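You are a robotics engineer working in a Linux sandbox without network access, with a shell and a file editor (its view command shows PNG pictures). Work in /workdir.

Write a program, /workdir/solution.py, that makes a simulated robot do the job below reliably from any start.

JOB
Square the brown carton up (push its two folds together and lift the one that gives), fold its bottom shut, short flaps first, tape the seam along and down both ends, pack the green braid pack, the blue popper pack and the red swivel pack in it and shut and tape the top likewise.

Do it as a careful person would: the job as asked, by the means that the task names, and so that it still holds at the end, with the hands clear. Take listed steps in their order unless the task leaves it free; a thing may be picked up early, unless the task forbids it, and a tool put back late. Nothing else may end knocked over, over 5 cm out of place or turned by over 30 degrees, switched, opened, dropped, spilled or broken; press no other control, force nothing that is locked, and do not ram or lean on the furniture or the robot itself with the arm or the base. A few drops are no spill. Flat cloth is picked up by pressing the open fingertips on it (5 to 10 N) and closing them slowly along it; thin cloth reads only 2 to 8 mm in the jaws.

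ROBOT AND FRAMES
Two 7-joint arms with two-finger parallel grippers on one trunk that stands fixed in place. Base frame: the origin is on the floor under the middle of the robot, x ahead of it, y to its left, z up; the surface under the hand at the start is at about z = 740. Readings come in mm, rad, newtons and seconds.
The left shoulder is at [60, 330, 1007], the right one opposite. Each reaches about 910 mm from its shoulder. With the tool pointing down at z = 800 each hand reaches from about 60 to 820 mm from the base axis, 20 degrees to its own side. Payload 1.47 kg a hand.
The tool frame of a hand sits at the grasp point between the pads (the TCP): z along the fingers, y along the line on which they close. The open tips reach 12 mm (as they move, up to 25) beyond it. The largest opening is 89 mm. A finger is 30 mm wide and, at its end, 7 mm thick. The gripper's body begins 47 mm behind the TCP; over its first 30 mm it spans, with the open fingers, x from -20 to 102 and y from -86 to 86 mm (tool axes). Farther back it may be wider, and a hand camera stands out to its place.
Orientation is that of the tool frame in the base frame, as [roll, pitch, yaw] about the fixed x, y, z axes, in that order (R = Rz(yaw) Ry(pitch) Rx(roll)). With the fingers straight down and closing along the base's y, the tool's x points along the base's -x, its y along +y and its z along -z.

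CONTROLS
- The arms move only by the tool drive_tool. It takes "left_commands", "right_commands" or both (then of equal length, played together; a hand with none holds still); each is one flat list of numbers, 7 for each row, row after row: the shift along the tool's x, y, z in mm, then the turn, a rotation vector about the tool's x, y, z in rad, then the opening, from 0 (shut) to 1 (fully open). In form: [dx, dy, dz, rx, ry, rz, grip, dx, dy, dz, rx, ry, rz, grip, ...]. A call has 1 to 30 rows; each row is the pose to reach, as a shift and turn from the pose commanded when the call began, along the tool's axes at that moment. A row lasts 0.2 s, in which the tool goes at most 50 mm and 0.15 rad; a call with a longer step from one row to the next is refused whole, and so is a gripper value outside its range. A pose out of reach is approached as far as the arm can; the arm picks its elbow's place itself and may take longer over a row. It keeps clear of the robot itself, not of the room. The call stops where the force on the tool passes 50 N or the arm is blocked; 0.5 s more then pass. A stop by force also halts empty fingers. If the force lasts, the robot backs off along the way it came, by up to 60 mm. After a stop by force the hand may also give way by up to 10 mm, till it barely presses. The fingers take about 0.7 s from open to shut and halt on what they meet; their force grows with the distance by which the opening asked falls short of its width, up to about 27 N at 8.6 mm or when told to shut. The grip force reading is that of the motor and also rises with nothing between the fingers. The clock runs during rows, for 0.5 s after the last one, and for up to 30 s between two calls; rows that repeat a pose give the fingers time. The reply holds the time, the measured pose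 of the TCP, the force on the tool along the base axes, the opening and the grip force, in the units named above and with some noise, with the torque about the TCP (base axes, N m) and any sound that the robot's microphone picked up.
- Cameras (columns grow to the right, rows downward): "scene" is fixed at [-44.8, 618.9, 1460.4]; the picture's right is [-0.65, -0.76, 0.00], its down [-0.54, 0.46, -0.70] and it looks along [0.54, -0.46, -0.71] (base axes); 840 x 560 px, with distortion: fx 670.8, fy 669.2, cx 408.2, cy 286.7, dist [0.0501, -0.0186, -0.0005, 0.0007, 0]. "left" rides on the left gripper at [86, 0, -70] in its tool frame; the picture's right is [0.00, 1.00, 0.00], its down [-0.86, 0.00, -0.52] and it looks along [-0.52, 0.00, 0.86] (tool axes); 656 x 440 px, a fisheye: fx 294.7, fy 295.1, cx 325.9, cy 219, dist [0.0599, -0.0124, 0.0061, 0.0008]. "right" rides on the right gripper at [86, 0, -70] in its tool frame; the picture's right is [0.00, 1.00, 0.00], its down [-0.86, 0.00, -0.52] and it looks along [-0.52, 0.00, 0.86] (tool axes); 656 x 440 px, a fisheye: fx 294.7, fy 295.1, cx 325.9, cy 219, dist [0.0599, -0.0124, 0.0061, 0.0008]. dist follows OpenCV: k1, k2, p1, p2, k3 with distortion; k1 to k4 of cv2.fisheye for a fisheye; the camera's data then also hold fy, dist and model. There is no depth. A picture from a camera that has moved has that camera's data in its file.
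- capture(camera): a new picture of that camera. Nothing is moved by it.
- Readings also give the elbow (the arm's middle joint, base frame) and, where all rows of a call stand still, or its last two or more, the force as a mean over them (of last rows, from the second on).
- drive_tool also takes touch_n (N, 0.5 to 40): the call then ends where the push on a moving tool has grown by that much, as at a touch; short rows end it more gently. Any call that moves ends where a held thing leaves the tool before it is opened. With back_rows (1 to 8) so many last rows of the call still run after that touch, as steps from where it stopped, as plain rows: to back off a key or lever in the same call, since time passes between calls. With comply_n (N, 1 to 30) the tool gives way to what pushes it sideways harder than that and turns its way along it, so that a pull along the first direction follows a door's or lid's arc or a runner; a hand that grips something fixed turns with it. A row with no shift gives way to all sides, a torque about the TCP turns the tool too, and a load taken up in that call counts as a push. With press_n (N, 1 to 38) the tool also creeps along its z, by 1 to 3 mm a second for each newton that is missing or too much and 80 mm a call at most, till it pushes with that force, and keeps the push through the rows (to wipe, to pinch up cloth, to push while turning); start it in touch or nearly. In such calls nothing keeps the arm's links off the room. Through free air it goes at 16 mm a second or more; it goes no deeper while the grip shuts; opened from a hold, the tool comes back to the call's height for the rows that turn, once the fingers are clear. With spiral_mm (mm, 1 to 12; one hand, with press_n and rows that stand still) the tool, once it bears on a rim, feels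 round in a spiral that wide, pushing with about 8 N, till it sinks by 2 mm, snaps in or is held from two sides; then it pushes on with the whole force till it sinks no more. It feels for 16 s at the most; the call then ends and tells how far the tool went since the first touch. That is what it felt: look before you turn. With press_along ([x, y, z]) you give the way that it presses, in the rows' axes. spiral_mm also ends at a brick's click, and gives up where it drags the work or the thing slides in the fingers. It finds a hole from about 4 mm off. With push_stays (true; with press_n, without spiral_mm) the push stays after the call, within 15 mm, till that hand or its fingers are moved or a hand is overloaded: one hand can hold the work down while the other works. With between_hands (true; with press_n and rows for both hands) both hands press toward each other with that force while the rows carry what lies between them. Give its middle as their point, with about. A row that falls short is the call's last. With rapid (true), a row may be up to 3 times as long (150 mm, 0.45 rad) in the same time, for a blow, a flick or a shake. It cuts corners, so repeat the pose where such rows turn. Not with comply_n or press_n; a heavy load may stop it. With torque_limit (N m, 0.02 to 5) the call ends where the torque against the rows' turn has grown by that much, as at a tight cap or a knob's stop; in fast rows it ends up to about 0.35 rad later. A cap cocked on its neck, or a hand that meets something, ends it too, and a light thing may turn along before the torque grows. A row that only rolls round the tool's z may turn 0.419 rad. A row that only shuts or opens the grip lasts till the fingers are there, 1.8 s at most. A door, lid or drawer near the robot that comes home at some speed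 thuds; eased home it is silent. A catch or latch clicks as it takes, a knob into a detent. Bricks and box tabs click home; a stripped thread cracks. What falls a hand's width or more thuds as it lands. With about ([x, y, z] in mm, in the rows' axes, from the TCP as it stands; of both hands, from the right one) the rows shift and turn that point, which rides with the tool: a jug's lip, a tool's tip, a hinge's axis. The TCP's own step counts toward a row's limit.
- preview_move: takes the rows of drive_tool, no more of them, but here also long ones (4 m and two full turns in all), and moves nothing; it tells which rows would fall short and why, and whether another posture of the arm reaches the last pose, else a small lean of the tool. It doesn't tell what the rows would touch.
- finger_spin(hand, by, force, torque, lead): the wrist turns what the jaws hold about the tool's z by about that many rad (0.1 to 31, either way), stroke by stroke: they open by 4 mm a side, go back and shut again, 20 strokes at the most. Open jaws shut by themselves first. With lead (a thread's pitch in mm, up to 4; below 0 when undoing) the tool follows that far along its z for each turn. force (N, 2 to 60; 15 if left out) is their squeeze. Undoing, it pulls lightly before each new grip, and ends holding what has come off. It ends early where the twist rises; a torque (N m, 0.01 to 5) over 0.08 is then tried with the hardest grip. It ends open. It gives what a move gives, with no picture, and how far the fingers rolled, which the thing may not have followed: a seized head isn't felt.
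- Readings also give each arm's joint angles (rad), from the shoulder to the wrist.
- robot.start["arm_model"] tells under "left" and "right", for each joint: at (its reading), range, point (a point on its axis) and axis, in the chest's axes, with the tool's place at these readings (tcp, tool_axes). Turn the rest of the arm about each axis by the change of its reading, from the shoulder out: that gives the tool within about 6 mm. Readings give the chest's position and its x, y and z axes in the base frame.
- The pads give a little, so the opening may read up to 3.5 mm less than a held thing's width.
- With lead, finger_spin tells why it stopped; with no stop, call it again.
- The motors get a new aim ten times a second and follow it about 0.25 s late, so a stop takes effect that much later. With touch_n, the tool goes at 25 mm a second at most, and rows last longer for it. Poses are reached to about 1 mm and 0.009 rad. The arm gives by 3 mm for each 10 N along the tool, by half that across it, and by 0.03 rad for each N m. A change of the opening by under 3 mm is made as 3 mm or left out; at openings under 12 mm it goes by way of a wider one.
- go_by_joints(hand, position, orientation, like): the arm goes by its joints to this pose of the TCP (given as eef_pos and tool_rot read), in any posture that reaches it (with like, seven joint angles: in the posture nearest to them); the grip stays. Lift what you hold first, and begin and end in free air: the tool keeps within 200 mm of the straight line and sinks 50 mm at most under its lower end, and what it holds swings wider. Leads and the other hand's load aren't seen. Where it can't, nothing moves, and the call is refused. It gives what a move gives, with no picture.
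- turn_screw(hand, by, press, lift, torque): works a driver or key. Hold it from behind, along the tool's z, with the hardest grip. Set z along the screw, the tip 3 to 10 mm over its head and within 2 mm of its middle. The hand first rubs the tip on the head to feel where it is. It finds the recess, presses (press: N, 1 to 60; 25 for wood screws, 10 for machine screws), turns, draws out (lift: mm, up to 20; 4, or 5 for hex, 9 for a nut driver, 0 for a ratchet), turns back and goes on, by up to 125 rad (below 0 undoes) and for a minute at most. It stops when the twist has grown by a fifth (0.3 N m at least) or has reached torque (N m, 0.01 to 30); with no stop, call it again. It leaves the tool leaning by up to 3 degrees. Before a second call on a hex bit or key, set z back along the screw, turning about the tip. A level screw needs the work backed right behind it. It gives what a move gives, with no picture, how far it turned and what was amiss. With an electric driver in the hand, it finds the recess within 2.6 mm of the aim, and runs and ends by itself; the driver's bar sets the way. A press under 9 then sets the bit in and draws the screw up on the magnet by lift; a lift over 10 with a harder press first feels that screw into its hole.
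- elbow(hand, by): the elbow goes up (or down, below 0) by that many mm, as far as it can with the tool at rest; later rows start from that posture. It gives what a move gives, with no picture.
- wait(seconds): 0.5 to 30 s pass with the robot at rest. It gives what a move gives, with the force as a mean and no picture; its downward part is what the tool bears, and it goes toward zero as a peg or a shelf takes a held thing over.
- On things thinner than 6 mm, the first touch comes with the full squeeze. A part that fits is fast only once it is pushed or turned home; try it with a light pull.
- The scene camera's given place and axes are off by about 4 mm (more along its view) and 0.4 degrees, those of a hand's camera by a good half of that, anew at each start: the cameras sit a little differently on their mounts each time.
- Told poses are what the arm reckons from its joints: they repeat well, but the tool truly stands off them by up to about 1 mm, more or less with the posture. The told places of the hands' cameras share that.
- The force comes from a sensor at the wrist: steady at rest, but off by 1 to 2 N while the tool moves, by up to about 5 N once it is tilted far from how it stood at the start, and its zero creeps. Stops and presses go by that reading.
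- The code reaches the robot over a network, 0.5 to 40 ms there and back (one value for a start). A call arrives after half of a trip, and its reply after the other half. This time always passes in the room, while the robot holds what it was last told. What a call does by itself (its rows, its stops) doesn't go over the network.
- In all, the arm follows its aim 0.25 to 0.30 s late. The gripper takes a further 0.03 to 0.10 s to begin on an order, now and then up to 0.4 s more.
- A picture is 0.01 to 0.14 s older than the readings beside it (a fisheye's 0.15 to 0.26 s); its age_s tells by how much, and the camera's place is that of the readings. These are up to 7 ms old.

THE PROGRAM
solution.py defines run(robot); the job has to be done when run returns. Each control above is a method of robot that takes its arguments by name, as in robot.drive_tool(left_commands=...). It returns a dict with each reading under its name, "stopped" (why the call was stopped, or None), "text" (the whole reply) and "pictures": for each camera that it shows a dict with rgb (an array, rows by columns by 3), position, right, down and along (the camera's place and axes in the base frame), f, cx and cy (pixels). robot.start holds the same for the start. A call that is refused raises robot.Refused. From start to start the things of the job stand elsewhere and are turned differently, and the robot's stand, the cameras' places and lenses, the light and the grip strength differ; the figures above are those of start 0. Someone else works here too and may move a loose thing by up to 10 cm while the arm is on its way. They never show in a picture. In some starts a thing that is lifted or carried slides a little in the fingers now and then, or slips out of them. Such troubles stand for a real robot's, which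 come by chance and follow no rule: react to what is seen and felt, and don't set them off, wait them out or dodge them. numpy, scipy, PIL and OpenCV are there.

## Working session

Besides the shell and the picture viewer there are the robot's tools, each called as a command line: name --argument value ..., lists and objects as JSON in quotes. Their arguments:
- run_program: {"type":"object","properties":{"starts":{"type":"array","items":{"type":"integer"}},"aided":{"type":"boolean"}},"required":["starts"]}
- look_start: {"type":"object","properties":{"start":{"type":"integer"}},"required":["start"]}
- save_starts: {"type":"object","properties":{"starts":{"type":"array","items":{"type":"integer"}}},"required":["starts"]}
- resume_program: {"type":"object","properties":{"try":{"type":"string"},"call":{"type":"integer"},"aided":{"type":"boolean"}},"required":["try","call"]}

Start 0 reads:
time: 0.0
left_eef_pos: [393.5, 360.6, 1075.8]
left_tool_rot: [-3.142, 0.0, -3.142]
left_ft_force: [0.0, 0.0, 0.0]
left_ft_torque: [0.0, 0.0, 0.0]
left_opening: 88.9
left_gripper_force: 0.1
left_joint angles: [-1.08, -0.696, 0.684, 2.164, 0.417, 1.553, 2.611]
left_elbow: [16.2, 176.1, 1257.9]
right_eef_pos: [462.8, 9.0, 1059.0]
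right_tool_rot: [3.142, 0.0, 3.142]
right_ft_force: [0.0, 0.0, 0.0]
right_ft_torque: [0.0, 0.0, 0.0]
right_opening: 88.9
right_gripper_force: 0.0
right_joint angles: [0.531, 0.168, 0.188, 1.576, -0.031, 1.401, -2.421]
right_elbow: [141.2, -270.9, 1287.0]
chest position: [-0.0, 0.0, 1007.1]
chest axes: [[1.0, 0.0, 0.0], [0.0, 1.0, 0.0], [0.0, 0.0, 1.0]]
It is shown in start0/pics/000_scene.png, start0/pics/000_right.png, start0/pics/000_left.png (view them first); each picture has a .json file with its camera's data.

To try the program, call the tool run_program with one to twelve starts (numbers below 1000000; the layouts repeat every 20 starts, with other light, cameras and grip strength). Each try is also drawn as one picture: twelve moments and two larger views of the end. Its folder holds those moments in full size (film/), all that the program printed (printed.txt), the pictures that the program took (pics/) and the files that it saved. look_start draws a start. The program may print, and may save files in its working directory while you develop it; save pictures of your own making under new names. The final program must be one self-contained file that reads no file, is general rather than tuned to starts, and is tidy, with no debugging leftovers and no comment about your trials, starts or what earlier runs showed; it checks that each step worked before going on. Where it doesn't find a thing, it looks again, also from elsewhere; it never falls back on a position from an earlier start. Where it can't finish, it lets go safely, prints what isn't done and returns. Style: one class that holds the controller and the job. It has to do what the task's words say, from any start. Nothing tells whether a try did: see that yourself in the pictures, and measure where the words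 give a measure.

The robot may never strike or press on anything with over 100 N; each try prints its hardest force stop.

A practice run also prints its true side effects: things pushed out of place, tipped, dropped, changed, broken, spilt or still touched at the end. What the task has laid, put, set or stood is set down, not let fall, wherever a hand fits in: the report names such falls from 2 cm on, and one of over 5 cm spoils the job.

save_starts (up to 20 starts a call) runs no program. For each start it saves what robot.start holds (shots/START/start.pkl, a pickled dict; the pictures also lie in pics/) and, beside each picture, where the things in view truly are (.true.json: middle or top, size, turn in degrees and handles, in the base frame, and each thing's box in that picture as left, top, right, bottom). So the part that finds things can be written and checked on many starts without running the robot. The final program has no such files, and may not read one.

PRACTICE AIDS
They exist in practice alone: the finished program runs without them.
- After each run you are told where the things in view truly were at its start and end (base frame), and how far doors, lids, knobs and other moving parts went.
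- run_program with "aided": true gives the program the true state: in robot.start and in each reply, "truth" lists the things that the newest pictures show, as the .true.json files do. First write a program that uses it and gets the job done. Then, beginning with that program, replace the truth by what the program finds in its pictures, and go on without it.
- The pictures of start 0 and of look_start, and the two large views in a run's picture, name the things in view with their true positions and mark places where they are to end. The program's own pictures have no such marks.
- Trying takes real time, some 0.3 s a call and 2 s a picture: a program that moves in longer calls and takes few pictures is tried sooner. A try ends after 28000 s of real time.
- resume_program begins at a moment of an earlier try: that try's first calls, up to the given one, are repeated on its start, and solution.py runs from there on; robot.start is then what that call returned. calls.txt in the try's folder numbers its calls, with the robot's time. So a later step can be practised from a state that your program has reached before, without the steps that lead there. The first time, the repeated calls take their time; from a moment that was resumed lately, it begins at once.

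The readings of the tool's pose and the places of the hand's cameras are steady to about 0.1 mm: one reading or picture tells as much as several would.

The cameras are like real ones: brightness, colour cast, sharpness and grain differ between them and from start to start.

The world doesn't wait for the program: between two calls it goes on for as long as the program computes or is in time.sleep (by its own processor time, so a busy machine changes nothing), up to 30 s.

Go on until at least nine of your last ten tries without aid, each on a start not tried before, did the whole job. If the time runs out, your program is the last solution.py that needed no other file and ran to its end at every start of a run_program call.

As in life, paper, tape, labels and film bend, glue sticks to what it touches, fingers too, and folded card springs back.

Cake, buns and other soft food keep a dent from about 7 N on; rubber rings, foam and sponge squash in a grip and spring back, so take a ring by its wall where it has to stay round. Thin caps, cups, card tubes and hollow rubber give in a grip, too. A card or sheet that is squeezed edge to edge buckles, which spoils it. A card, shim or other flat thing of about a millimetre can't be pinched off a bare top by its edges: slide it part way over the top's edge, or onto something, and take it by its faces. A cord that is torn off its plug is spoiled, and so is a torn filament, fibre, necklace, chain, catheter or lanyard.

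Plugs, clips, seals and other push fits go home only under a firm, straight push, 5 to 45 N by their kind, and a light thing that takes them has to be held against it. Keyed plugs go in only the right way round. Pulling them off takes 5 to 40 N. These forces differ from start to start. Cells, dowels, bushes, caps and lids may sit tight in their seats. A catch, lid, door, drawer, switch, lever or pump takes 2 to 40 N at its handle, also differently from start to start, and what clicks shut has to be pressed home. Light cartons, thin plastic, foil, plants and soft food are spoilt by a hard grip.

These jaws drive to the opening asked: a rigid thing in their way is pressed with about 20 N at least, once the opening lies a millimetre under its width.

```bash
cd /workdir; ls -laR . | head -60; nproc; free -g; python3 -c "import sys, numpy, scipy, cv2, PIL; print(sys.version, numpy.__version__, scipy.__version__, cv2.__version__, PIL.__version__)"
```

```text
.:
total 16
drwxr-xr-x  4 agent agent 4096 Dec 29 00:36 .
drwxr-xr-x 22 root  root  4096 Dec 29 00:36 ..
drwxr-xr-x  2 agent agent 4096 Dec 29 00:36 pics
drwxr-xr-x  3 agent agent 4096 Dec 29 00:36 start0

./pics:
total 8
drwxr-xr-x 2 agent agent 4096 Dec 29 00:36 .
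drwxr-xr-x 4 agent agent 4096 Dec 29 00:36 ..

./start0:
total 12
drwxr-xr-x 3 agent agent 4096 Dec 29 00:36 .
drwxr-xr-x 4 agent agent 4096 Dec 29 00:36 ..
drwxr-xr-x 2 agent agent 4096 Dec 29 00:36 pics

./start0/pics:
total 1536
drwxr-xr-x 2 agent agent   4096 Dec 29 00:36 .
drwxr-xr-x 3 agent agent   4096 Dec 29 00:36 ..
-rw-r--r-- 1 agent agent    267 Jan  1  1970 000_left.json
-rw-r--r-- 1 agent agent 423971 Jan  1  1970 000_left.png
-rw-r--r-- 1 agent agent    267 Jan  1  1970 000_right.json
-rw-r--r-- 1 agent agent 387279 Jan  1  1970 000_right.png
-rw-r--r-- 1 agent agent    273 Jan  1  1970 000_scene.json
-rw-r--r-- 1 agent agent 735815 Jan  1  1970 000_scene.png
2
               total        used        free      shared  buff/cache   available
Mem:               3           0           3           0           0           3
Swap:              0           0           0
3.13.15 (main, Aug  5 2026, 12:25:43) [GCC 15.3.0] 2.3.5 1.16.1 4.12.0 12.3.0
```

View /workdir/start0/pics/000_scene.png

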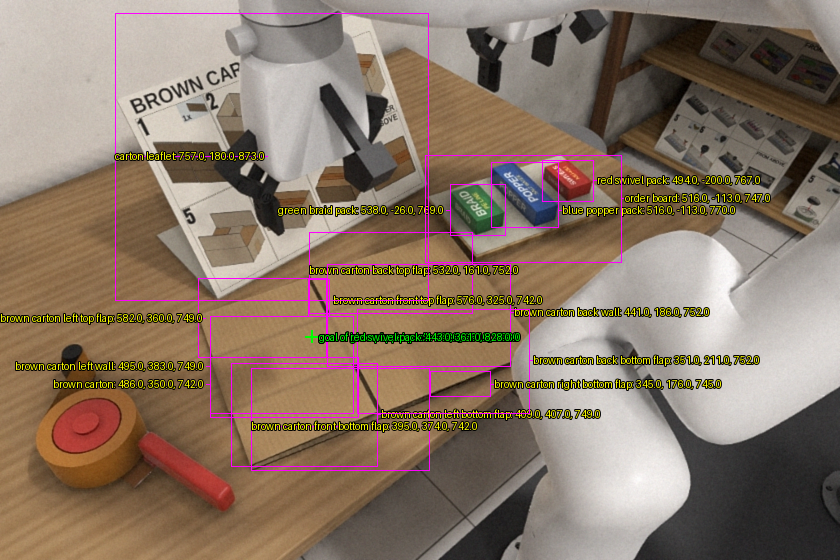

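View /workdir/start0/pics/000_right.png

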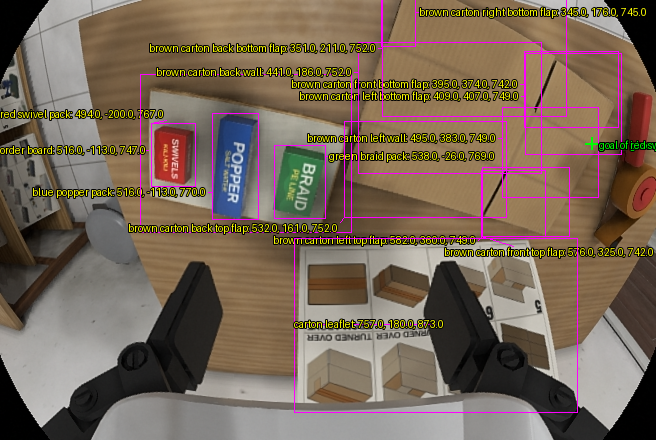

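View /workdir/start0/pics/000_left.png

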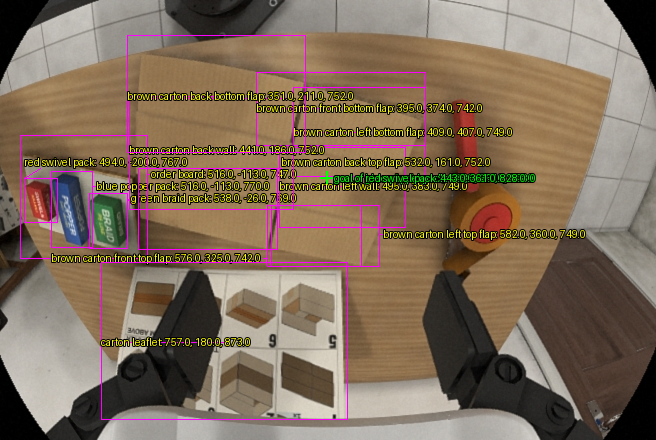

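save_starts --starts '[0,1,2,3,4,5,6,7,8,9,10,11,12,13,14,15,16,17,18,19]'

```text
shots/0: start.pkl, pics/000_scene.true.json, pics/000_right.true.json, pics/000_left.true.json
shots/1: start.pkl, pics/000_scene.true.json, pics/000_right.true.json, pics/000_left.true.json
shots/2: start.pkl, pics/000_scene.true.json, pics/000_right.true.json, pics/000_left.true.json
shots/3: start.pkl, pics/000_scene.true.json, pics/000_right.true.json, pics/000_left.true.json
shots/4: start.pkl, pics/000_scene.true.json, pics/000_right.true.json, pics/000_left.true.json
shots/5: start.pkl, pics/000_scene.true.json, pics/000_right.true.json, pics/000_left.true.json
shots/6: start.pkl, pics/000_scene.true.json, pics/000_right.true.json, pics/000_left.true.json
shots/7: start.pkl, pics/000_scene.true.json, pics/000_right.true.json, pics/000_left.true.json
shots/8: start.pkl, pics/000_scene.true.json, pics/000_right.true.json, pics/000_left.true.json
shots/9: start.pkl, pics/000_scene.true.json, pics/000_right.true.json, pics/000_left.true.json
shots/10: start.pkl, pics/000_scene.true.json, pics/000_right.true.json, pics/000_left.true.json
shots/11: start.pkl, pics/000_scene.true.json, pics/000_right.true.json, pics/000_left.true.json
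shots/12: start.pkl, pics/000_scene.true.json, pics/000_right.true.json, pics/000_left.true.json
shots/13: start.pkl, pics/000_scene.true.json, pics/000_right.true.json, pics/000_left.true.json
shots/14: start.pkl, pics/000_scene.true.json, pics/000_right.true.json, pics/000_left.true.json
shots/15: start.pkl, pics/000_scene.true.json, pics/000_right.true.json, pics/000_left.true.json
shots/16: start.pkl, pics/000_scene.true.json, pics/000_right.true.json, pics/000_left.true.json
shots/17: start.pkl, pics/000_scene.true.json, pics/000_right.true.json, pics/000_left.true.json
shots/18: start.pkl, pics/000_scene.true.json, pics/000_right.true.json, pics/000_left.true.json
shots/19: start.pkl, pics/000_scene.true.json, pics/000_right.true.json, pics/000_left.true.json
```

```bash
cd /workdir; cat start0/pics/*.json; echo; ls -R shots | head -40
```

```text
{"position": [308.0, 360.4, 1147.3], "right": [-0.0008, 1.0, -0.0], "down": [0.8567, 0.0008, 0.5158], "along": [0.5158, 0.0004, -0.8567], "f": 294.7, "cx": 325.9, "cy": 219.0, "fy": 295.1, "dist": [0.0599, -0.0124, 0.0061, 0.0008], "model": "fisheye", "age_s": 0.206}{"position": [376.5, 8.3, 1128.7], "right": [-0.0016, 1.0, 0.0005], "down": [0.8567, 0.0011, 0.5157], "along": [0.5157, 0.0012, -0.8567], "f": 294.7, "cx": 325.9, "cy": 219.0, "fy": 295.1, "dist": [0.0599, -0.0124, 0.0061, 0.0008], "model": "fisheye", "age_s": 0.193}{"position": [-44.8, 618.9, 1460.4], "right": [-0.6487, -0.7611, 0.0], "down": [-0.5412, 0.4613, -0.703], "along": [0.5351, -0.456, -0.7112], "f": 670.8, "cx": 408.2, "cy": 286.7, "fy": 669.2, "dist": [0.0501, -0.0186, -0.0005, 0.0007, 0], "model": "radial", "age_s": 0.05}
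shots:
0
1
10
11
12
13
14
15
16
17
18
19
2
3
4
5
6
7
8
9

shots/0:
pics
start.pkl

shots/0/pics:
000_left.json
000_left.png
000_left.true.json
000_right.json
000_right.png
000_right.true.json
000_scene.json
000_scene.png
000_scene.true.json

shots/1:
pics
start.pkl
```

```bash
cd /workdir; python3 -c "
import pickle, json
s=pickle.load(open('shots/0/start.pkl','rb'))
for k,v in s.items():
    if k=='pictures':
        for c,p in v.items():
            print(c,{a:(b.shape if hasattr(b,'shape') and a=='rgb' else b) for a,b in p.items()})
    else: print(k,':',v)
"; cat shots/0/pics/000_scene.true.json
```

```text
stopped : None
text : time: 0.0
left_eef_pos: [393.5, 360.6, 1075.8]
left_tool_rot: [-3.142, 0.0, -3.142]
left_ft_force: [0.0, 0.0, 0.0]
left_ft_torque: [0.0, 0.0, 0.0]
left_opening: 88.9
left_gripper_force: 0.1
left_joint angles: [-1.08, -0.696, 0.684, 2.164, 0.417, 1.553, 2.611]
left_elbow: [16.2, 176.1, 1257.9]
right_eef_pos: [462.8, 9.0, 1059.0]
right_tool_rot: [3.142, 0.0, 3.142]
right_ft_force: [0.0, 0.0, 0.0]
right_ft_torque: [0.0, 0.0, 0.0]
right_opening: 88.9
right_gripper_force: 0.0
right_joint angles: [0.531, 0.168, 0.188, 1.576, -0.031, 1.401, -2.421]
right_elbow: [141.2, -270.9, 1287.0]
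chest position: [-0.0, 0.0, 1007.1]
chest axes: [[1.0, 0.0, 0.0], [0.0, 1.0, 0.0], [0.0, 0.0, 1.0]]
time : 0.0
left_eef_pos : [393.5, 360.6, 1075.8]
left_tool_rot : [-3.142, 0.0, -3.142]
left_ft_force : [0.0, 0.0, 0.0]
left_ft_torque : [0.0, 0.0, 0.0]
left_opening : 88.9
left_gripper_force : 0.1
left_joint angles : [-1.08, -0.696, 0.684, 2.164, 0.417, 1.553, 2.611]
left_elbow : [16.2, 176.1, 1257.9]
right_eef_pos : [462.8, 9.0, 1059.0]
right_tool_rot : [3.142, 0.0, 3.142]
right_ft_force : [0.0, 0.0, 0.0]
right_ft_torque : [0.0, 0.0, 0.0]
right_opening : 88.9
right_gripper_force : 0.0
right_joint angles : [0.531, 0.168, 0.188, 1.576, -0.031, 1.401, -2.421]
right_elbow : [141.2, -270.9, 1287.0]
chest position : [-0.0, 0.0, 1007.1]
chest axes : [[1.0, 0.0, 0.0], [0.0, 1.0, 0.0], [0.0, 0.0, 1.0]]
scene {'position': array([ -44.8,  618.9, 1460.4]), 'right': array([-0.6487, -0.7611,  0.    ]), 'down': array([-0.5412,  0.4613, -0.703 ]), 'along': array([ 0.5351, -0.456 , -0.7112]), 'f': 670.8, 'cx': 408.2, 'cy': 286.7, 'fy': 669.2, 'dist': array([ 0.0501, -0.0186, -0.0005,  0.0007,  0.    ]), 'model': 'radial', 'age_s': 0.05, 'rgb': (560, 840, 3)}
right {'position': array([ 376.5,    8.3, 1128.7]), 'right': array([-1.6e-03,  1.0e+00,  5.0e-04]), 'down': array([0.8567, 0.0011, 0.5157]), 'along': array([ 0.5157,  0.0012, -0.8567]), 'f': 294.7, 'cx': 325.9, 'cy': 219.0, 'fy': 295.1, 'dist': array([ 0.0599, -0.0124,  0.0061,  0.0008]), 'model': 'fisheye', 'age_s': 0.193, 'rgb': (440, 656, 3)}
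left {'position': array([ 308. ,  360.4, 1147.3]), 'right': array([-8.e-04,  1.e+00, -0.e+00]), 'down': array([8.567e-01, 8.000e-04, 5.158e-01]), 'along': array([ 5.158e-01,  4.000e-04, -8.567e-01]), 'f': 294.7, 'cx': 325.9, 'cy': 219.0, 'fy': 295.1, 'dist': array([ 0.0599, -0.0124,  0.0061,  0.0008]), 'model': 'fisheye', 'age_s': 0.206, 'rgb': (440, 656, 3)}
arm_model : {'left': {'at': [-1.08106, -0.69691, 0.68417, 2.16473, 0.41783, 1.55369, 2.61154], 'range': [[-3.05433, 3.05433], [-2.02458, 2.05949], [-3.05433, 3.05433], [-0.05236, 3.15905], [-3.05433, 3.05433], [-1.65806, 3.10669], [-3.05433, 3.05433]], 'point': [[60.0, 330.0, 0.0], [60.0, 330.0, 0.0], [-28.4, 164.1, 224.7], [15.5, 176.0, 250.8], [328.0, 322.5, 315.8], [328.0, 322.5, 315.8], [393.5, 360.9, 218.8]], 'axis': [[0.0, 0.0, -1.0], [-0.8825, 0.4703, 0.0], [0.3019, 0.5664, -0.7669], [-0.4559, 0.7922, 0.4057], [-0.8628, -0.5052, 0.017], [-0.5053, 0.8629, 0.0], [0.0, 0.0, 1.0]], 'slides': [False, False, False, False, False, False, False], 'tcp': [393.5, 360.9, 69.0], 'tool_axes': [[-1.0, 0.0003, 0.0], [0.0003, 1.0, 0.0], [0.0, 0.0, -1.0]]}, 'right': {'at': [0.53006, 0.16703, 0.18919, 1.57621, -0.03124, 1.40098, -2.42025], 'range': [[-3.05433, 3.05433], [-2.02458, 2.05949], [-3.05433, 3.05433], [-0.05236, 3.15905], [-3.05433, 3.05433], [-1.65806, 3.10669], [-3.05433, 3.05433]], 'point': [[60.0, -330.0, 0.0], [60.0, -330.0, 0.0], [102.0, -305.4, 288.9], [140.9, -271.2, 280.4], [405.7, -41.3, 299.0], [405.7, -41.3, 299.0], [462.7, 9.0, 202.0]], 'axis': [[0.0, 0.0, 1.0], [-0.5055, 0.8628, 0.0], [0.1434, 0.084, 0.9861], [-0.6565, 0.7536, 0.0313], [0.7398, 0.6514, -0.1686], [-0.6608, 0.7505, 0.0005], [0.0, 0.0007, -1.0]], 'slides': [False, False, False, False, False, False, False], 'tcp': [462.7, 9.1, 52.2], 'tool_axes':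 [[-1.0, -0.0005, 0.0], [-0.0005, 1.0, 0.0007], [0.0, 0.0007, -1.0]]}}
{"time_s": 0.0, "things": [{"name": "brown carton", "centre": [486.0, 350.0, 742.0], "size": [240.0, 101.0, 4.0], "yaw": -105.0, "tilt": 0, "foot_top_z": [740.0, 743.0], "box": [210, 357, 358, 417]}, {"name": "green braid pack", "centre": [538.0, -26.0, 769.0], "size": [85.0, 52.0, 30.0], "yaw": -14.0, "tilt": 0, "foot_top_z": [754.0, 784.0], "box": [450, 184, 505, 235]}, {"name": "brown carton inside", "top": [443.0, 361.0, 828.0], "size": [228.0, 158.0], "yaw": -105.0}, {"name": "blue popper pack", "centre": [516.0, -113.0, 770.0], "size": [135.0, 42.0, 32.0], "yaw": -14.0, "tilt": 0, "foot_top_z": [754.0, 786.0], "box": [491, 162, 558, 227]}, {"name": "red swivel pack", "centre": [494.0, -200.0, 767.0], "size": [72.0, 48.0, 26.0], "yaw": -14.0, "tilt": 0, "foot_top_z": [754.0, 780.0], "box": [542, 160, 593, 201]}, {"name": "brown carton left bottom flap", "centre": [409.0, 407.0, 749.0], "handles": [[368.0, 390.0, 750.0]], "moves": "turns", "axis": [-0.26, -0.96, 0.03], "pivot": [450.0, 396.0, 749.0], "now": 0.0, "shut_open": [90.0, 0.0], "box": [231, 363, 377, 466]}, {"name": "brown carton front bottom flap", "centre": [395.0, 374.0, 742.0], "handles": [[372.0, 421.0, 742.0]], "moves": "turns", "axis": [0.26, 0.96, 0.0], "pivot": [437.0, 363.0, 742.0], "now": 0.0, "shut_open": [90.0, 0.0], "box": [251, 368, 429, 470]}, {"name": "order board", "centre": [516.0, -113.0, 747.0], "size": [170.0, 280.0, 14.0], "yaw": -14.0, "tilt": 0, "foot_top_z": [740.0, 754.0], "box": [425, 155, 621, 262]}, {"name": "brown carton left wall", "centre": [495.0, 383.0, 749.0], "moves": "turns", "axis": [-0.96, 0.26, 0.0], "pivot": [473.0, 301.0, 750.0], "now": 2.0, "shut_open": [90.0, 0.0], "box": [210, 316, 353, 413]},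 {"name": "brown carton back top flap", "centre": [532.0, 161.0, 752.0], "handles": [[565.0, 152.0, 752.0]], "moves": "turns", "axis": [0.26, 0.96, 0.0], "pivot": [490.0, 172.0, 752.0], "now": 0.0, "shut_open": [90.0, 0.0], "box": [309, 232, 472, 313]}, {"name": "brown carton back wall", "centre": [441.0, 186.0, 752.0], "moves": "turns", "axis": [-0.96, 0.26, 0.0], "pivot": [409.0, 70.0, 750.0], "now": 178.0, "shut_open": [90.0, 0.0], "box": [327, 264, 510, 366]}, {"name": "brown carton back bottom flap", "centre": [351.0, 211.0, 752.0], "handles": [[307.0, 182.0, 752.0]], "moves": "turns", "axis": [-0.26, -0.96, 0.0], "pivot": [392.0, 199.0, 752.0], "now": 0.0, "shut_open": [90.0, 0.0], "box": [357, 309, 529, 413]}, {"name": "brown carton right bottom flap", "centre": [345.0, 176.0, 745.0], "handles": [[319.0, 211.0, 744.0]], "moves": "turns", "axis": [0.26, 0.96, -0.03], "pivot": [387.0, 164.0, 745.0], "now": -0.0, "shut_open": [90.0, 0.0], "box": [430, 371, 490, 396]}, {"name": "brown carton left top flap", "centre": [582.0, 360.0, 749.0], "handles": [[616.0, 351.0, 749.0]], "moves": "turns", "axis": [0.26, 0.96, -0.03], "pivot": [540.0, 371.0, 749.0], "now": 0.0, "shut_open": [90.0, 0.0], "box": [198, 278, 326, 357]}, {"name": "brown carton front top flap", "centre": [576.0, 325.0, 742.0], "handles": [[610.0, 316.0, 742.0]], "moves": "turns", "axis": [-0.26, -0.96, 0.0], "pivot": [535.0, 336.0, 742.0], "now": 0.0, "shut_open": [90.0, 0.0], "box": [308, 279, 329, 316]}, {"name": "carton leaflet", "centre": [757.0, 180.0, 873.0], "size": [420.0, 193.0, 265.0], "yaw": -89.0, "tilt": 0, "foot_top_z": [740.0, 1005.0], "box": [115, 13, 428, 300]}]}
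```

View /workdir/shots/0/pics/000_scene.png

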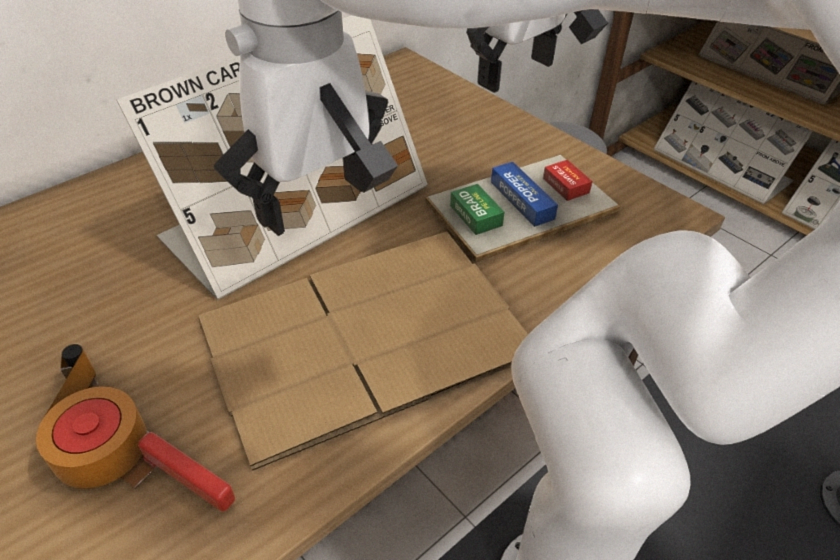

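```bash
cd /workdir; mkdir -p tmp; python3 -c "
from PIL import Image, ImageDraw
for k in range(0,20,6):
    W=Image.new('RGB',(1680,1680))
    for i in range(6):
        if k+i>=20: break
        im=Image.open(f'shots/{k+i}/pics/000_scene.png').convert('RGB')
        ImageDraw.Draw(im).text((5,5),str(k+i),fill=(255,0,0))
        W.paste(im,((i%2)*840,(i//2)*560))
    W.save(f'tmp/m{k}.png')
"
python3 - <<'E'
import json,pickle
for s in range(20):
    th={}
    for c in ['scene','right','left']:
        for t in json.load(open(f'/workdir/shots/{s}/pics/000_{c}.true.json'))['things']:
            th.setdefault(t['name'],t)
    st=pickle.load(open(f'/workdir/shots/{s}/start.pkl','rb'))
    print('==',s, st['left_eef_pos'], st['right_eef_pos'], st['chest position'], st['pictures']['scene']['position'])
    for n,t in th.items():
        if 'flap' in n or 'wall' in n: continue
        print('   ',n,t.get('centre',t.get('top')),t.get('size'),t.get('yaw'))
E
```

```text
== 0 [393.5, 360.6, 1075.8] [462.8, 9.0, 1059.0] [-0.0, 0.0, 1007.1] [ -44.8  618.9 1460.4]
    brown carton [486.0, 350.0, 742.0] [240.0, 101.0, 4.0] -105.0
    green braid pack [538.0, -26.0, 769.0] [85.0, 52.0, 30.0] -14.0
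    brown carton inside [443.0, 361.0, 828.0] [228.0, 158.0] -105.0
    blue popper pack [516.0, -113.0, 770.0] [135.0, 42.0, 32.0] -14.0
    red swivel pack [494.0, -200.0, 767.0] [72.0, 48.0, 26.0] -14.0
    order board [516.0, -113.0, 747.0] [170.0, 280.0, 14.0] -14.0
    carton leaflet [757.0, 180.0, 873.0] [420.0, 193.0, 265.0] -89.0
== 1 [438.4, 148.3, 987.9] [429.5, -173.2, 1057.0] [0.1, -0.1, 1007.1] [ 121.9  565.4 1484.4]
    brown carton [496.0, 182.0, 742.0] [240.0, 101.0, 4.0] -96.0
    green braid pack [507.0, -228.0, 769.0] [85.0, 52.0, 30.0] 54.0
    brown carton inside [452.0, 186.0, 828.0] [228.0, 158.0] -96.0
    blue popper pack [580.0, -280.0, 770.0] [135.0, 42.0, 32.0] 54.0
    red swivel pack [653.0, -332.0, 767.0] [72.0, 48.0, 26.0] 54.0
    order board [580.0, -280.0, 747.0] [170.0, 280.0, 14.0] 54.0
    carton leaflet [792.0, 112.0, 873.0] [420.0, 193.0, 265.0] -82.0
== 2 [456.0, 242.0, 1019.2] [440.5, -141.8, 1060.1] [-0.1, 0.2, 1007.0] [ 231.6  -32.9 1749.1]
    green braid pack [544.0, -275.0, 769.0] [85.0, 52.0, 30.0] -130.0
    brown carton inside [438.0, 242.0, 828.0] [228.0, 158.0] -89.0
    blue popper pack [476.0, -217.0, 770.0] [135.0, 42.0, 32.0] -130.0
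    red swivel pack [407.0, -158.0, 767.0] [72.0, 48.0, 26.0] -130.0
    order board [476.0, -217.0, 747.0] [170.0, 280.0, 14.0] -130.0
    carton leaflet [743.0, 181.0, 873.0] [420.0, 193.0, 265.0] -84.0
== 3 [419.5, 196.1, 1068.8] [370.9, -124.8, 1077.6] [0.1, -0.0, 1007.1] [-515.8 1233.1 2327. ]
    brown carton [447.0, 178.0, 742.0] [240.0, 101.0, 4.0] -91.0
    green braid pack [384.0, -213.0, 769.0] [85.0, 52.0, 30.0] 87.0
    brown carton inside [403.0, 179.0, 828.0] [228.0, 158.0] -91.0
    blue popper pack [473.0, -218.0, 770.0] [135.0, 42.0, 32.0] 87.0
    red swivel pack [563.0, -223.0, 767.0] [72.0, 48.0, 26.0] 87.0
    order board [473.0, -218.0, 747.0] [170.0, 280.0, 14.0] 87.0
    carton leaflet [688.0, 110.0, 873.0] [420.0, 193.0, 265.0] -88.0
    red tape gun [442.0, 426.0, 769.0] [307.0, 125.0, 58.0] 8.0
== 4 [482.6, 153.6, 977.7] [480.7, -255.3, 982.8] [0.2, -0.1, 1007.2] [-148.9 -797.3 2229.4]
    green braid pack [557.0, -231.0, 769.0] [85.0, 52.0, 30.0] -52.0
    brown carton inside [455.0, 149.0, 828.0] [228.0, 158.0] -84.0
    blue popper pack [486.0, -286.0, 770.0] [135.0, 42.0, 32.0] -52.0
    red swivel pack [416.0, -342.0, 767.0] [72.0, 48.0, 26.0] -52.0
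    order board [486.0, -287.0, 747.0] [170.0, 280.0, 14.0] -52.0
    carton leaflet [760.0, 130.0, 873.0] [420.0, 193.0, 265.0] -89.0
== 5 [429.8, 170.8, 1004.3] [465.9, -280.1, 1023.7] [0.3, 0.1, 1006.9] [ 468.   588.1 1498.8]
    brown carton [492.0, 158.0, 742.0] [240.0, 101.0, 4.0] -91.0
    green braid pack [623.0, -430.0, 769.0] [85.0, 52.0, 30.0] -157.0
    brown carton inside [447.0, 159.0, 828.0] [228.0, 158.0] -91.0
    blue popper pack [588.0, -348.0, 770.0] [135.0, 42.0, 32.0] -157.0
    red swivel pack [553.0, -265.0, 767.0] [72.0, 48.0, 26.0] -157.0
    order board [588.0, -348.0, 747.0] [170.0, 280.0, 14.0] -157.0
== 6 [399.5, 234.1, 1080.0] [453.0, -94.5, 1026.0] [-0.0, -0.0, 1007.0] [ 218.1  753.5 1329.6]
    brown carton [444.0, 245.0, 742.0] [240.0, 101.0, 4.0] -86.0
    green braid pack [473.0, -303.0, 769.0] [85.0, 52.0, 30.0] -174.0
    brown carton inside [399.0, 243.0, 828.0] [228.0, 158.0] -86.0
    blue popper pack [464.0, -214.0, 770.0] [135.0, 42.0, 32.0] -174.0
    red swivel pack [455.0, -124.0, 767.0] [72.0, 48.0, 26.0] -174.0
    order board [464.0, -214.0, 747.0] [170.0, 280.0, 14.0] -174.0
    carton leaflet [730.0, 167.0, 873.0] [420.0, 193.0, 265.0] -93.0
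== 7 [418.4, 317.3, 1067.8] [386.0, -64.6, 1073.8] [-0.1, -0.1, 1006.9] [ 205.   219.6 1763.8]
    green braid pack [631.0, -211.0, 769.0] [85.0, 52.0, 30.0] -106.0
    brown carton inside [387.0, 239.0, 828.0] [228.0, 158.0] -91.0
    blue popper pack [545.0, -187.0, 770.0] [135.0, 42.0, 32.0] -106.0
    red swivel pack [458.0, -162.0, 767.0] [72.0, 48.0, 26.0] -106.0
    red tape gun [465.0, 526.0, 769.0] [307.0, 125.0, 58.0] 17.0
    order board [545.0, -187.0, 747.0] [170.0, 280.0, 14.0] -106.0
    carton leaflet [762.0, 218.0, 873.0] [420.0, 193.0, 265.0] -93.0
== 8 [397.7, 236.6, 1055.6] [460.6, -45.0, 1015.4] [-0.1, 0.0, 1007.1] [ 249.6  602.1 1553.2]
    brown carton [465.0, 285.0, 742.0] [240.0, 101.0, 4.0] -90.0
    green braid pack [418.0, -270.0, 769.0] [85.0, 52.0, 30.0] 148.0
    brown carton inside [420.0, 285.0, 828.0] [228.0, 158.0] -90.0
    blue popper pack [466.0, -194.0, 770.0] [135.0, 42.0, 32.0] 148.0
    red swivel pack [514.0, -118.0, 767.0] [72.0, 48.0, 26.0] 148.0
    order board [466.0, -194.0, 747.0] [170.0, 280.0, 14.0] 148.0
    carton leaflet [755.0, 200.0, 873.0] [420.0, 193.0, 265.0] -90.0
== 9 [427.1, 178.4, 1048.1] [547.8, -190.5, 981.9] [-0.1, -0.1, 1007.1] [ 215.9  518.7 1571.4]
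    brown carton [499.0, 184.0, 742.0] [240.0, 101.0, 4.0] -102.0
    green braid pack [645.0, -353.0, 769.0] [85.0, 52.0, 30.0] -128.0
    brown carton inside [456.0, 194.0, 828.0] [228.0, 158.0] -102.0
    blue popper pack [574.0, -298.0, 770.0] [135.0, 42.0, 32.0] -128.0
    red swivel pack [503.0, -243.0, 767.0] [72.0, 48.0, 26.0] -128.0
    order board [574.0, -298.0, 747.0] [170.0, 280.0, 14.0] -128.0
== 10 [424.4, 183.3, 1070.6] [427.0, -179.8, 1059.6] [-0.0, -0.0, 1007.1] [  92.5  618.  1340.3]
    brown carton [482.0, 137.0, 742.0] [240.0, 101.0, 4.0] -116.0
    green braid pack [522.0, -296.0, 769.0] [85.0, 52.0, 30.0] -91.0
    brown carton inside [442.0, 157.0, 828.0] [228.0, 158.0] -116.0
    blue popper pack [432.0, -294.0, 770.0] [135.0, 42.0, 32.0] -91.0
    red swivel pack [342.0, -292.0, 767.0] [72.0, 48.0, 26.0] -91.0
    order board [432.0, -294.0, 747.0] [170.0, 280.0, 14.0] -91.0
    red tape gun [504.0, 463.0, 769.0] [307.0, 125.0, 58.0] -10.0
== 11 [470.6, 368.9, 1007.9] [456.1, -77.8, 1000.5] [-0.1, 0.1, 1007.1] [ 339.4  781.3 1401.1]
    brown carton [570.0, 332.0, 742.0] [240.0, 101.0, 4.0] -86.0
    green braid pack [615.0, -21.0, 769.0] [85.0, 52.0, 30.0] -8.0
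    brown carton inside [526.0, 329.0, 828.0] [228.0, 158.0] -86.0
    blue popper pack [602.0, -110.0, 770.0] [135.0, 42.0, 32.0] -8.0
    red swivel pack [589.0, -200.0, 767.0] [72.0, 48.0, 26.0] -8.0
    order board [602.0, -111.0, 747.0] [170.0, 280.0, 14.0] -8.0
    red tape gun [579.0, 576.0, 769.0] [307.0, 125.0, 58.0] 0.0
== 12 [413.9, 206.4, 1030.5] [363.6, -145.1, 1080.7] [0.1, -0.1, 1007.0] [  37.6  816.9 1747.5]
    brown carton [417.0, 215.0, 742.0] [240.0, 101.0, 4.0] -94.0
    green braid pack [507.0, -273.0, 769.0] [85.0, 52.0, 30.0] -114.0
    brown carton inside [372.0, 218.0, 828.0] [228.0, 158.0] -94.0
    blue popper pack [425.0, -236.0, 770.0] [135.0, 42.0, 32.0] -114.0
    red swivel pack [343.0, -199.0, 767.0] [72.0, 48.0, 26.0] -114.0
    order board [425.0, -236.0, 747.0] [170.0, 280.0, 14.0] -114.0
    carton leaflet [705.0, 150.0, 873.0] [420.0, 193.0, 265.0] -90.0
== 13 [414.4, 206.1, 1085.4] [437.3, -152.0, 987.6] [0.0, -0.2, 1007.0] [ 238.5  619.8 1446.3]
    brown carton [477.0, 196.0, 742.0] [240.0, 101.0, 4.0] -84.0
    green braid pack [387.0, -321.0, 769.0] [85.0, 52.0, 30.0] 115.0
    brown carton inside [433.0, 191.0, 828.0] [228.0, 158.0] -84.0
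    blue popper pack [468.0, -283.0, 770.0] [135.0, 42.0, 32.0] 115.0
    red swivel pack [550.0, -245.0, 767.0] [72.0, 48.0, 26.0] 115.0
    order board [468.0, -283.0, 747.0] [170.0, 280.0, 14.0] 115.0
    carton leaflet [754.0, 83.0, 873.0] [420.0, 193.0, 265.0] -91.0
== 14 [471.6, 255.0, 1011.7] [442.6, -134.7, 1041.2] [-0.1, 0.0, 1007.0] [ 228.3  882.2 1725.7]
    brown carton [615.0, 285.0, 742.0] [240.0, 101.0, 4.0] -90.0
    green braid pack [609.0, -109.0, 769.0] [85.0, 52.0, 30.0] -8.0
    brown carton inside [570.0, 285.0, 828.0] [228.0, 158.0] -90.0
    blue popper pack [597.0, -198.0, 770.0] [135.0, 42.0, 32.0] -8.0
    red swivel pack [585.0, -287.0, 767.0] [72.0, 48.0, 26.0] -8.0
    order board [597.0, -198.0, 747.0] [170.0, 280.0, 14.0] -8.0
    red tape gun [625.0, 550.0, 769.0] [307.0, 125.0, 58.0] 10.0
== 15 [379.6, 95.1, 1060.9] [522.1, -311.1, 986.6] [0.0, 0.0, 1007.1] [ 245.3  457.6 1543.7]
    brown carton [486.0, 145.0, 742.0] [240.0, 101.0, 4.0] -90.0
    green braid pack [510.0, -227.0, 769.0] [85.0, 52.0, 30.0] 8.0
    brown carton inside [442.0, 145.0, 828.0] [228.0, 158.0] -90.0
    blue popper pack [522.0, -316.0, 770.0] [135.0, 42.0, 32.0] 8.0
    red swivel pack [534.0, -405.0, 767.0] [72.0, 48.0, 26.0] 8.0
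    order board [522.0, -316.0, 747.0] [170.0, 280.0, 14.0] 8.0
== 16 [444.8, 295.4, 982.6] [386.3, -562.3, 1069.5] [0.1, -0.0, 1006.9] [ -63.7 -645.7 1962.2]
    green braid pack [508.0, -306.0, 769.0] [85.0, 52.0, 30.0] 141.0
    brown carton inside [484.0, 251.0, 828.0] [228.0, 158.0] -89.0
    blue popper pack [564.0, -236.0, 770.0] [135.0, 42.0, 32.0] 141.0
    red swivel pack [620.0, -166.0, 767.0] [72.0, 48.0, 26.0] 141.0
    red tape gun [575.0, 500.0, 769.0] [307.0, 125.0, 58.0] 10.0
== 17 [425.1, 183.2, 1072.0] [416.1, -202.8, 1013.6] [0.2, -0.0, 1006.9] [ -27.5  947.7 2124.9]
    brown carton [460.0, 193.0, 742.0] [240.0, 101.0, 4.0] -82.0
    green braid pack [383.0, -242.0, 769.0] [85.0, 52.0, 30.0] 54.0
    brown carton inside [416.0, 188.0, 828.0] [228.0, 158.0] -82.0
    blue popper pack [456.0, -295.0, 770.0] [135.0, 42.0, 32.0] 54.0
    red swivel pack [529.0, -347.0, 767.0] [72.0, 48.0, 26.0] 54.0
    order board [456.0, -295.0, 747.0] [170.0, 280.0, 14.0] 54.0
== 18 [381.8, 261.6, 1060.8] [487.3, -84.6, 1037.1] [0.1, 0.0, 1007.0] [ -49.8 -302.9 1543.1]
    green braid pack [534.0, -170.0, 769.0] [85.0, 52.0, 30.0] -105.0
    brown carton inside [370.0, 285.0, 828.0] [228.0, 158.0] -90.0
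    blue popper pack [447.0, -148.0, 770.0] [135.0, 42.0, 32.0] -105.0
    red swivel pack [360.0, -125.0, 767.0] [72.0, 48.0, 26.0] -105.0
    order board [447.0, -148.0, 747.0] [170.0, 280.0, 14.0] -105.0
== 19 [380.3, 263.7, 1085.6] [447.6, -117.3, 1048.2] [-0.1, 0.1, 1007.0] [  93.5  748.4 1338.7]
    brown carton [482.0, 280.0, 742.0] [240.0, 101.0, 4.0] -77.0
    green braid pack [626.0, -134.0, 769.0] [85.0, 52.0, 30.0] -58.0
    brown carton inside [438.0, 270.0, 828.0] [228.0, 158.0] -77.0
    blue popper pack [549.0, -182.0, 770.0] [135.0, 42.0, 32.0] -58.0
    red swivel pack [473.0, -229.0, 767.0] [72.0, 48.0, 26.0] -58.0
    order board [549.0, -182.0, 747.0] [170.0, 280.0, 14.0] -58.0
```

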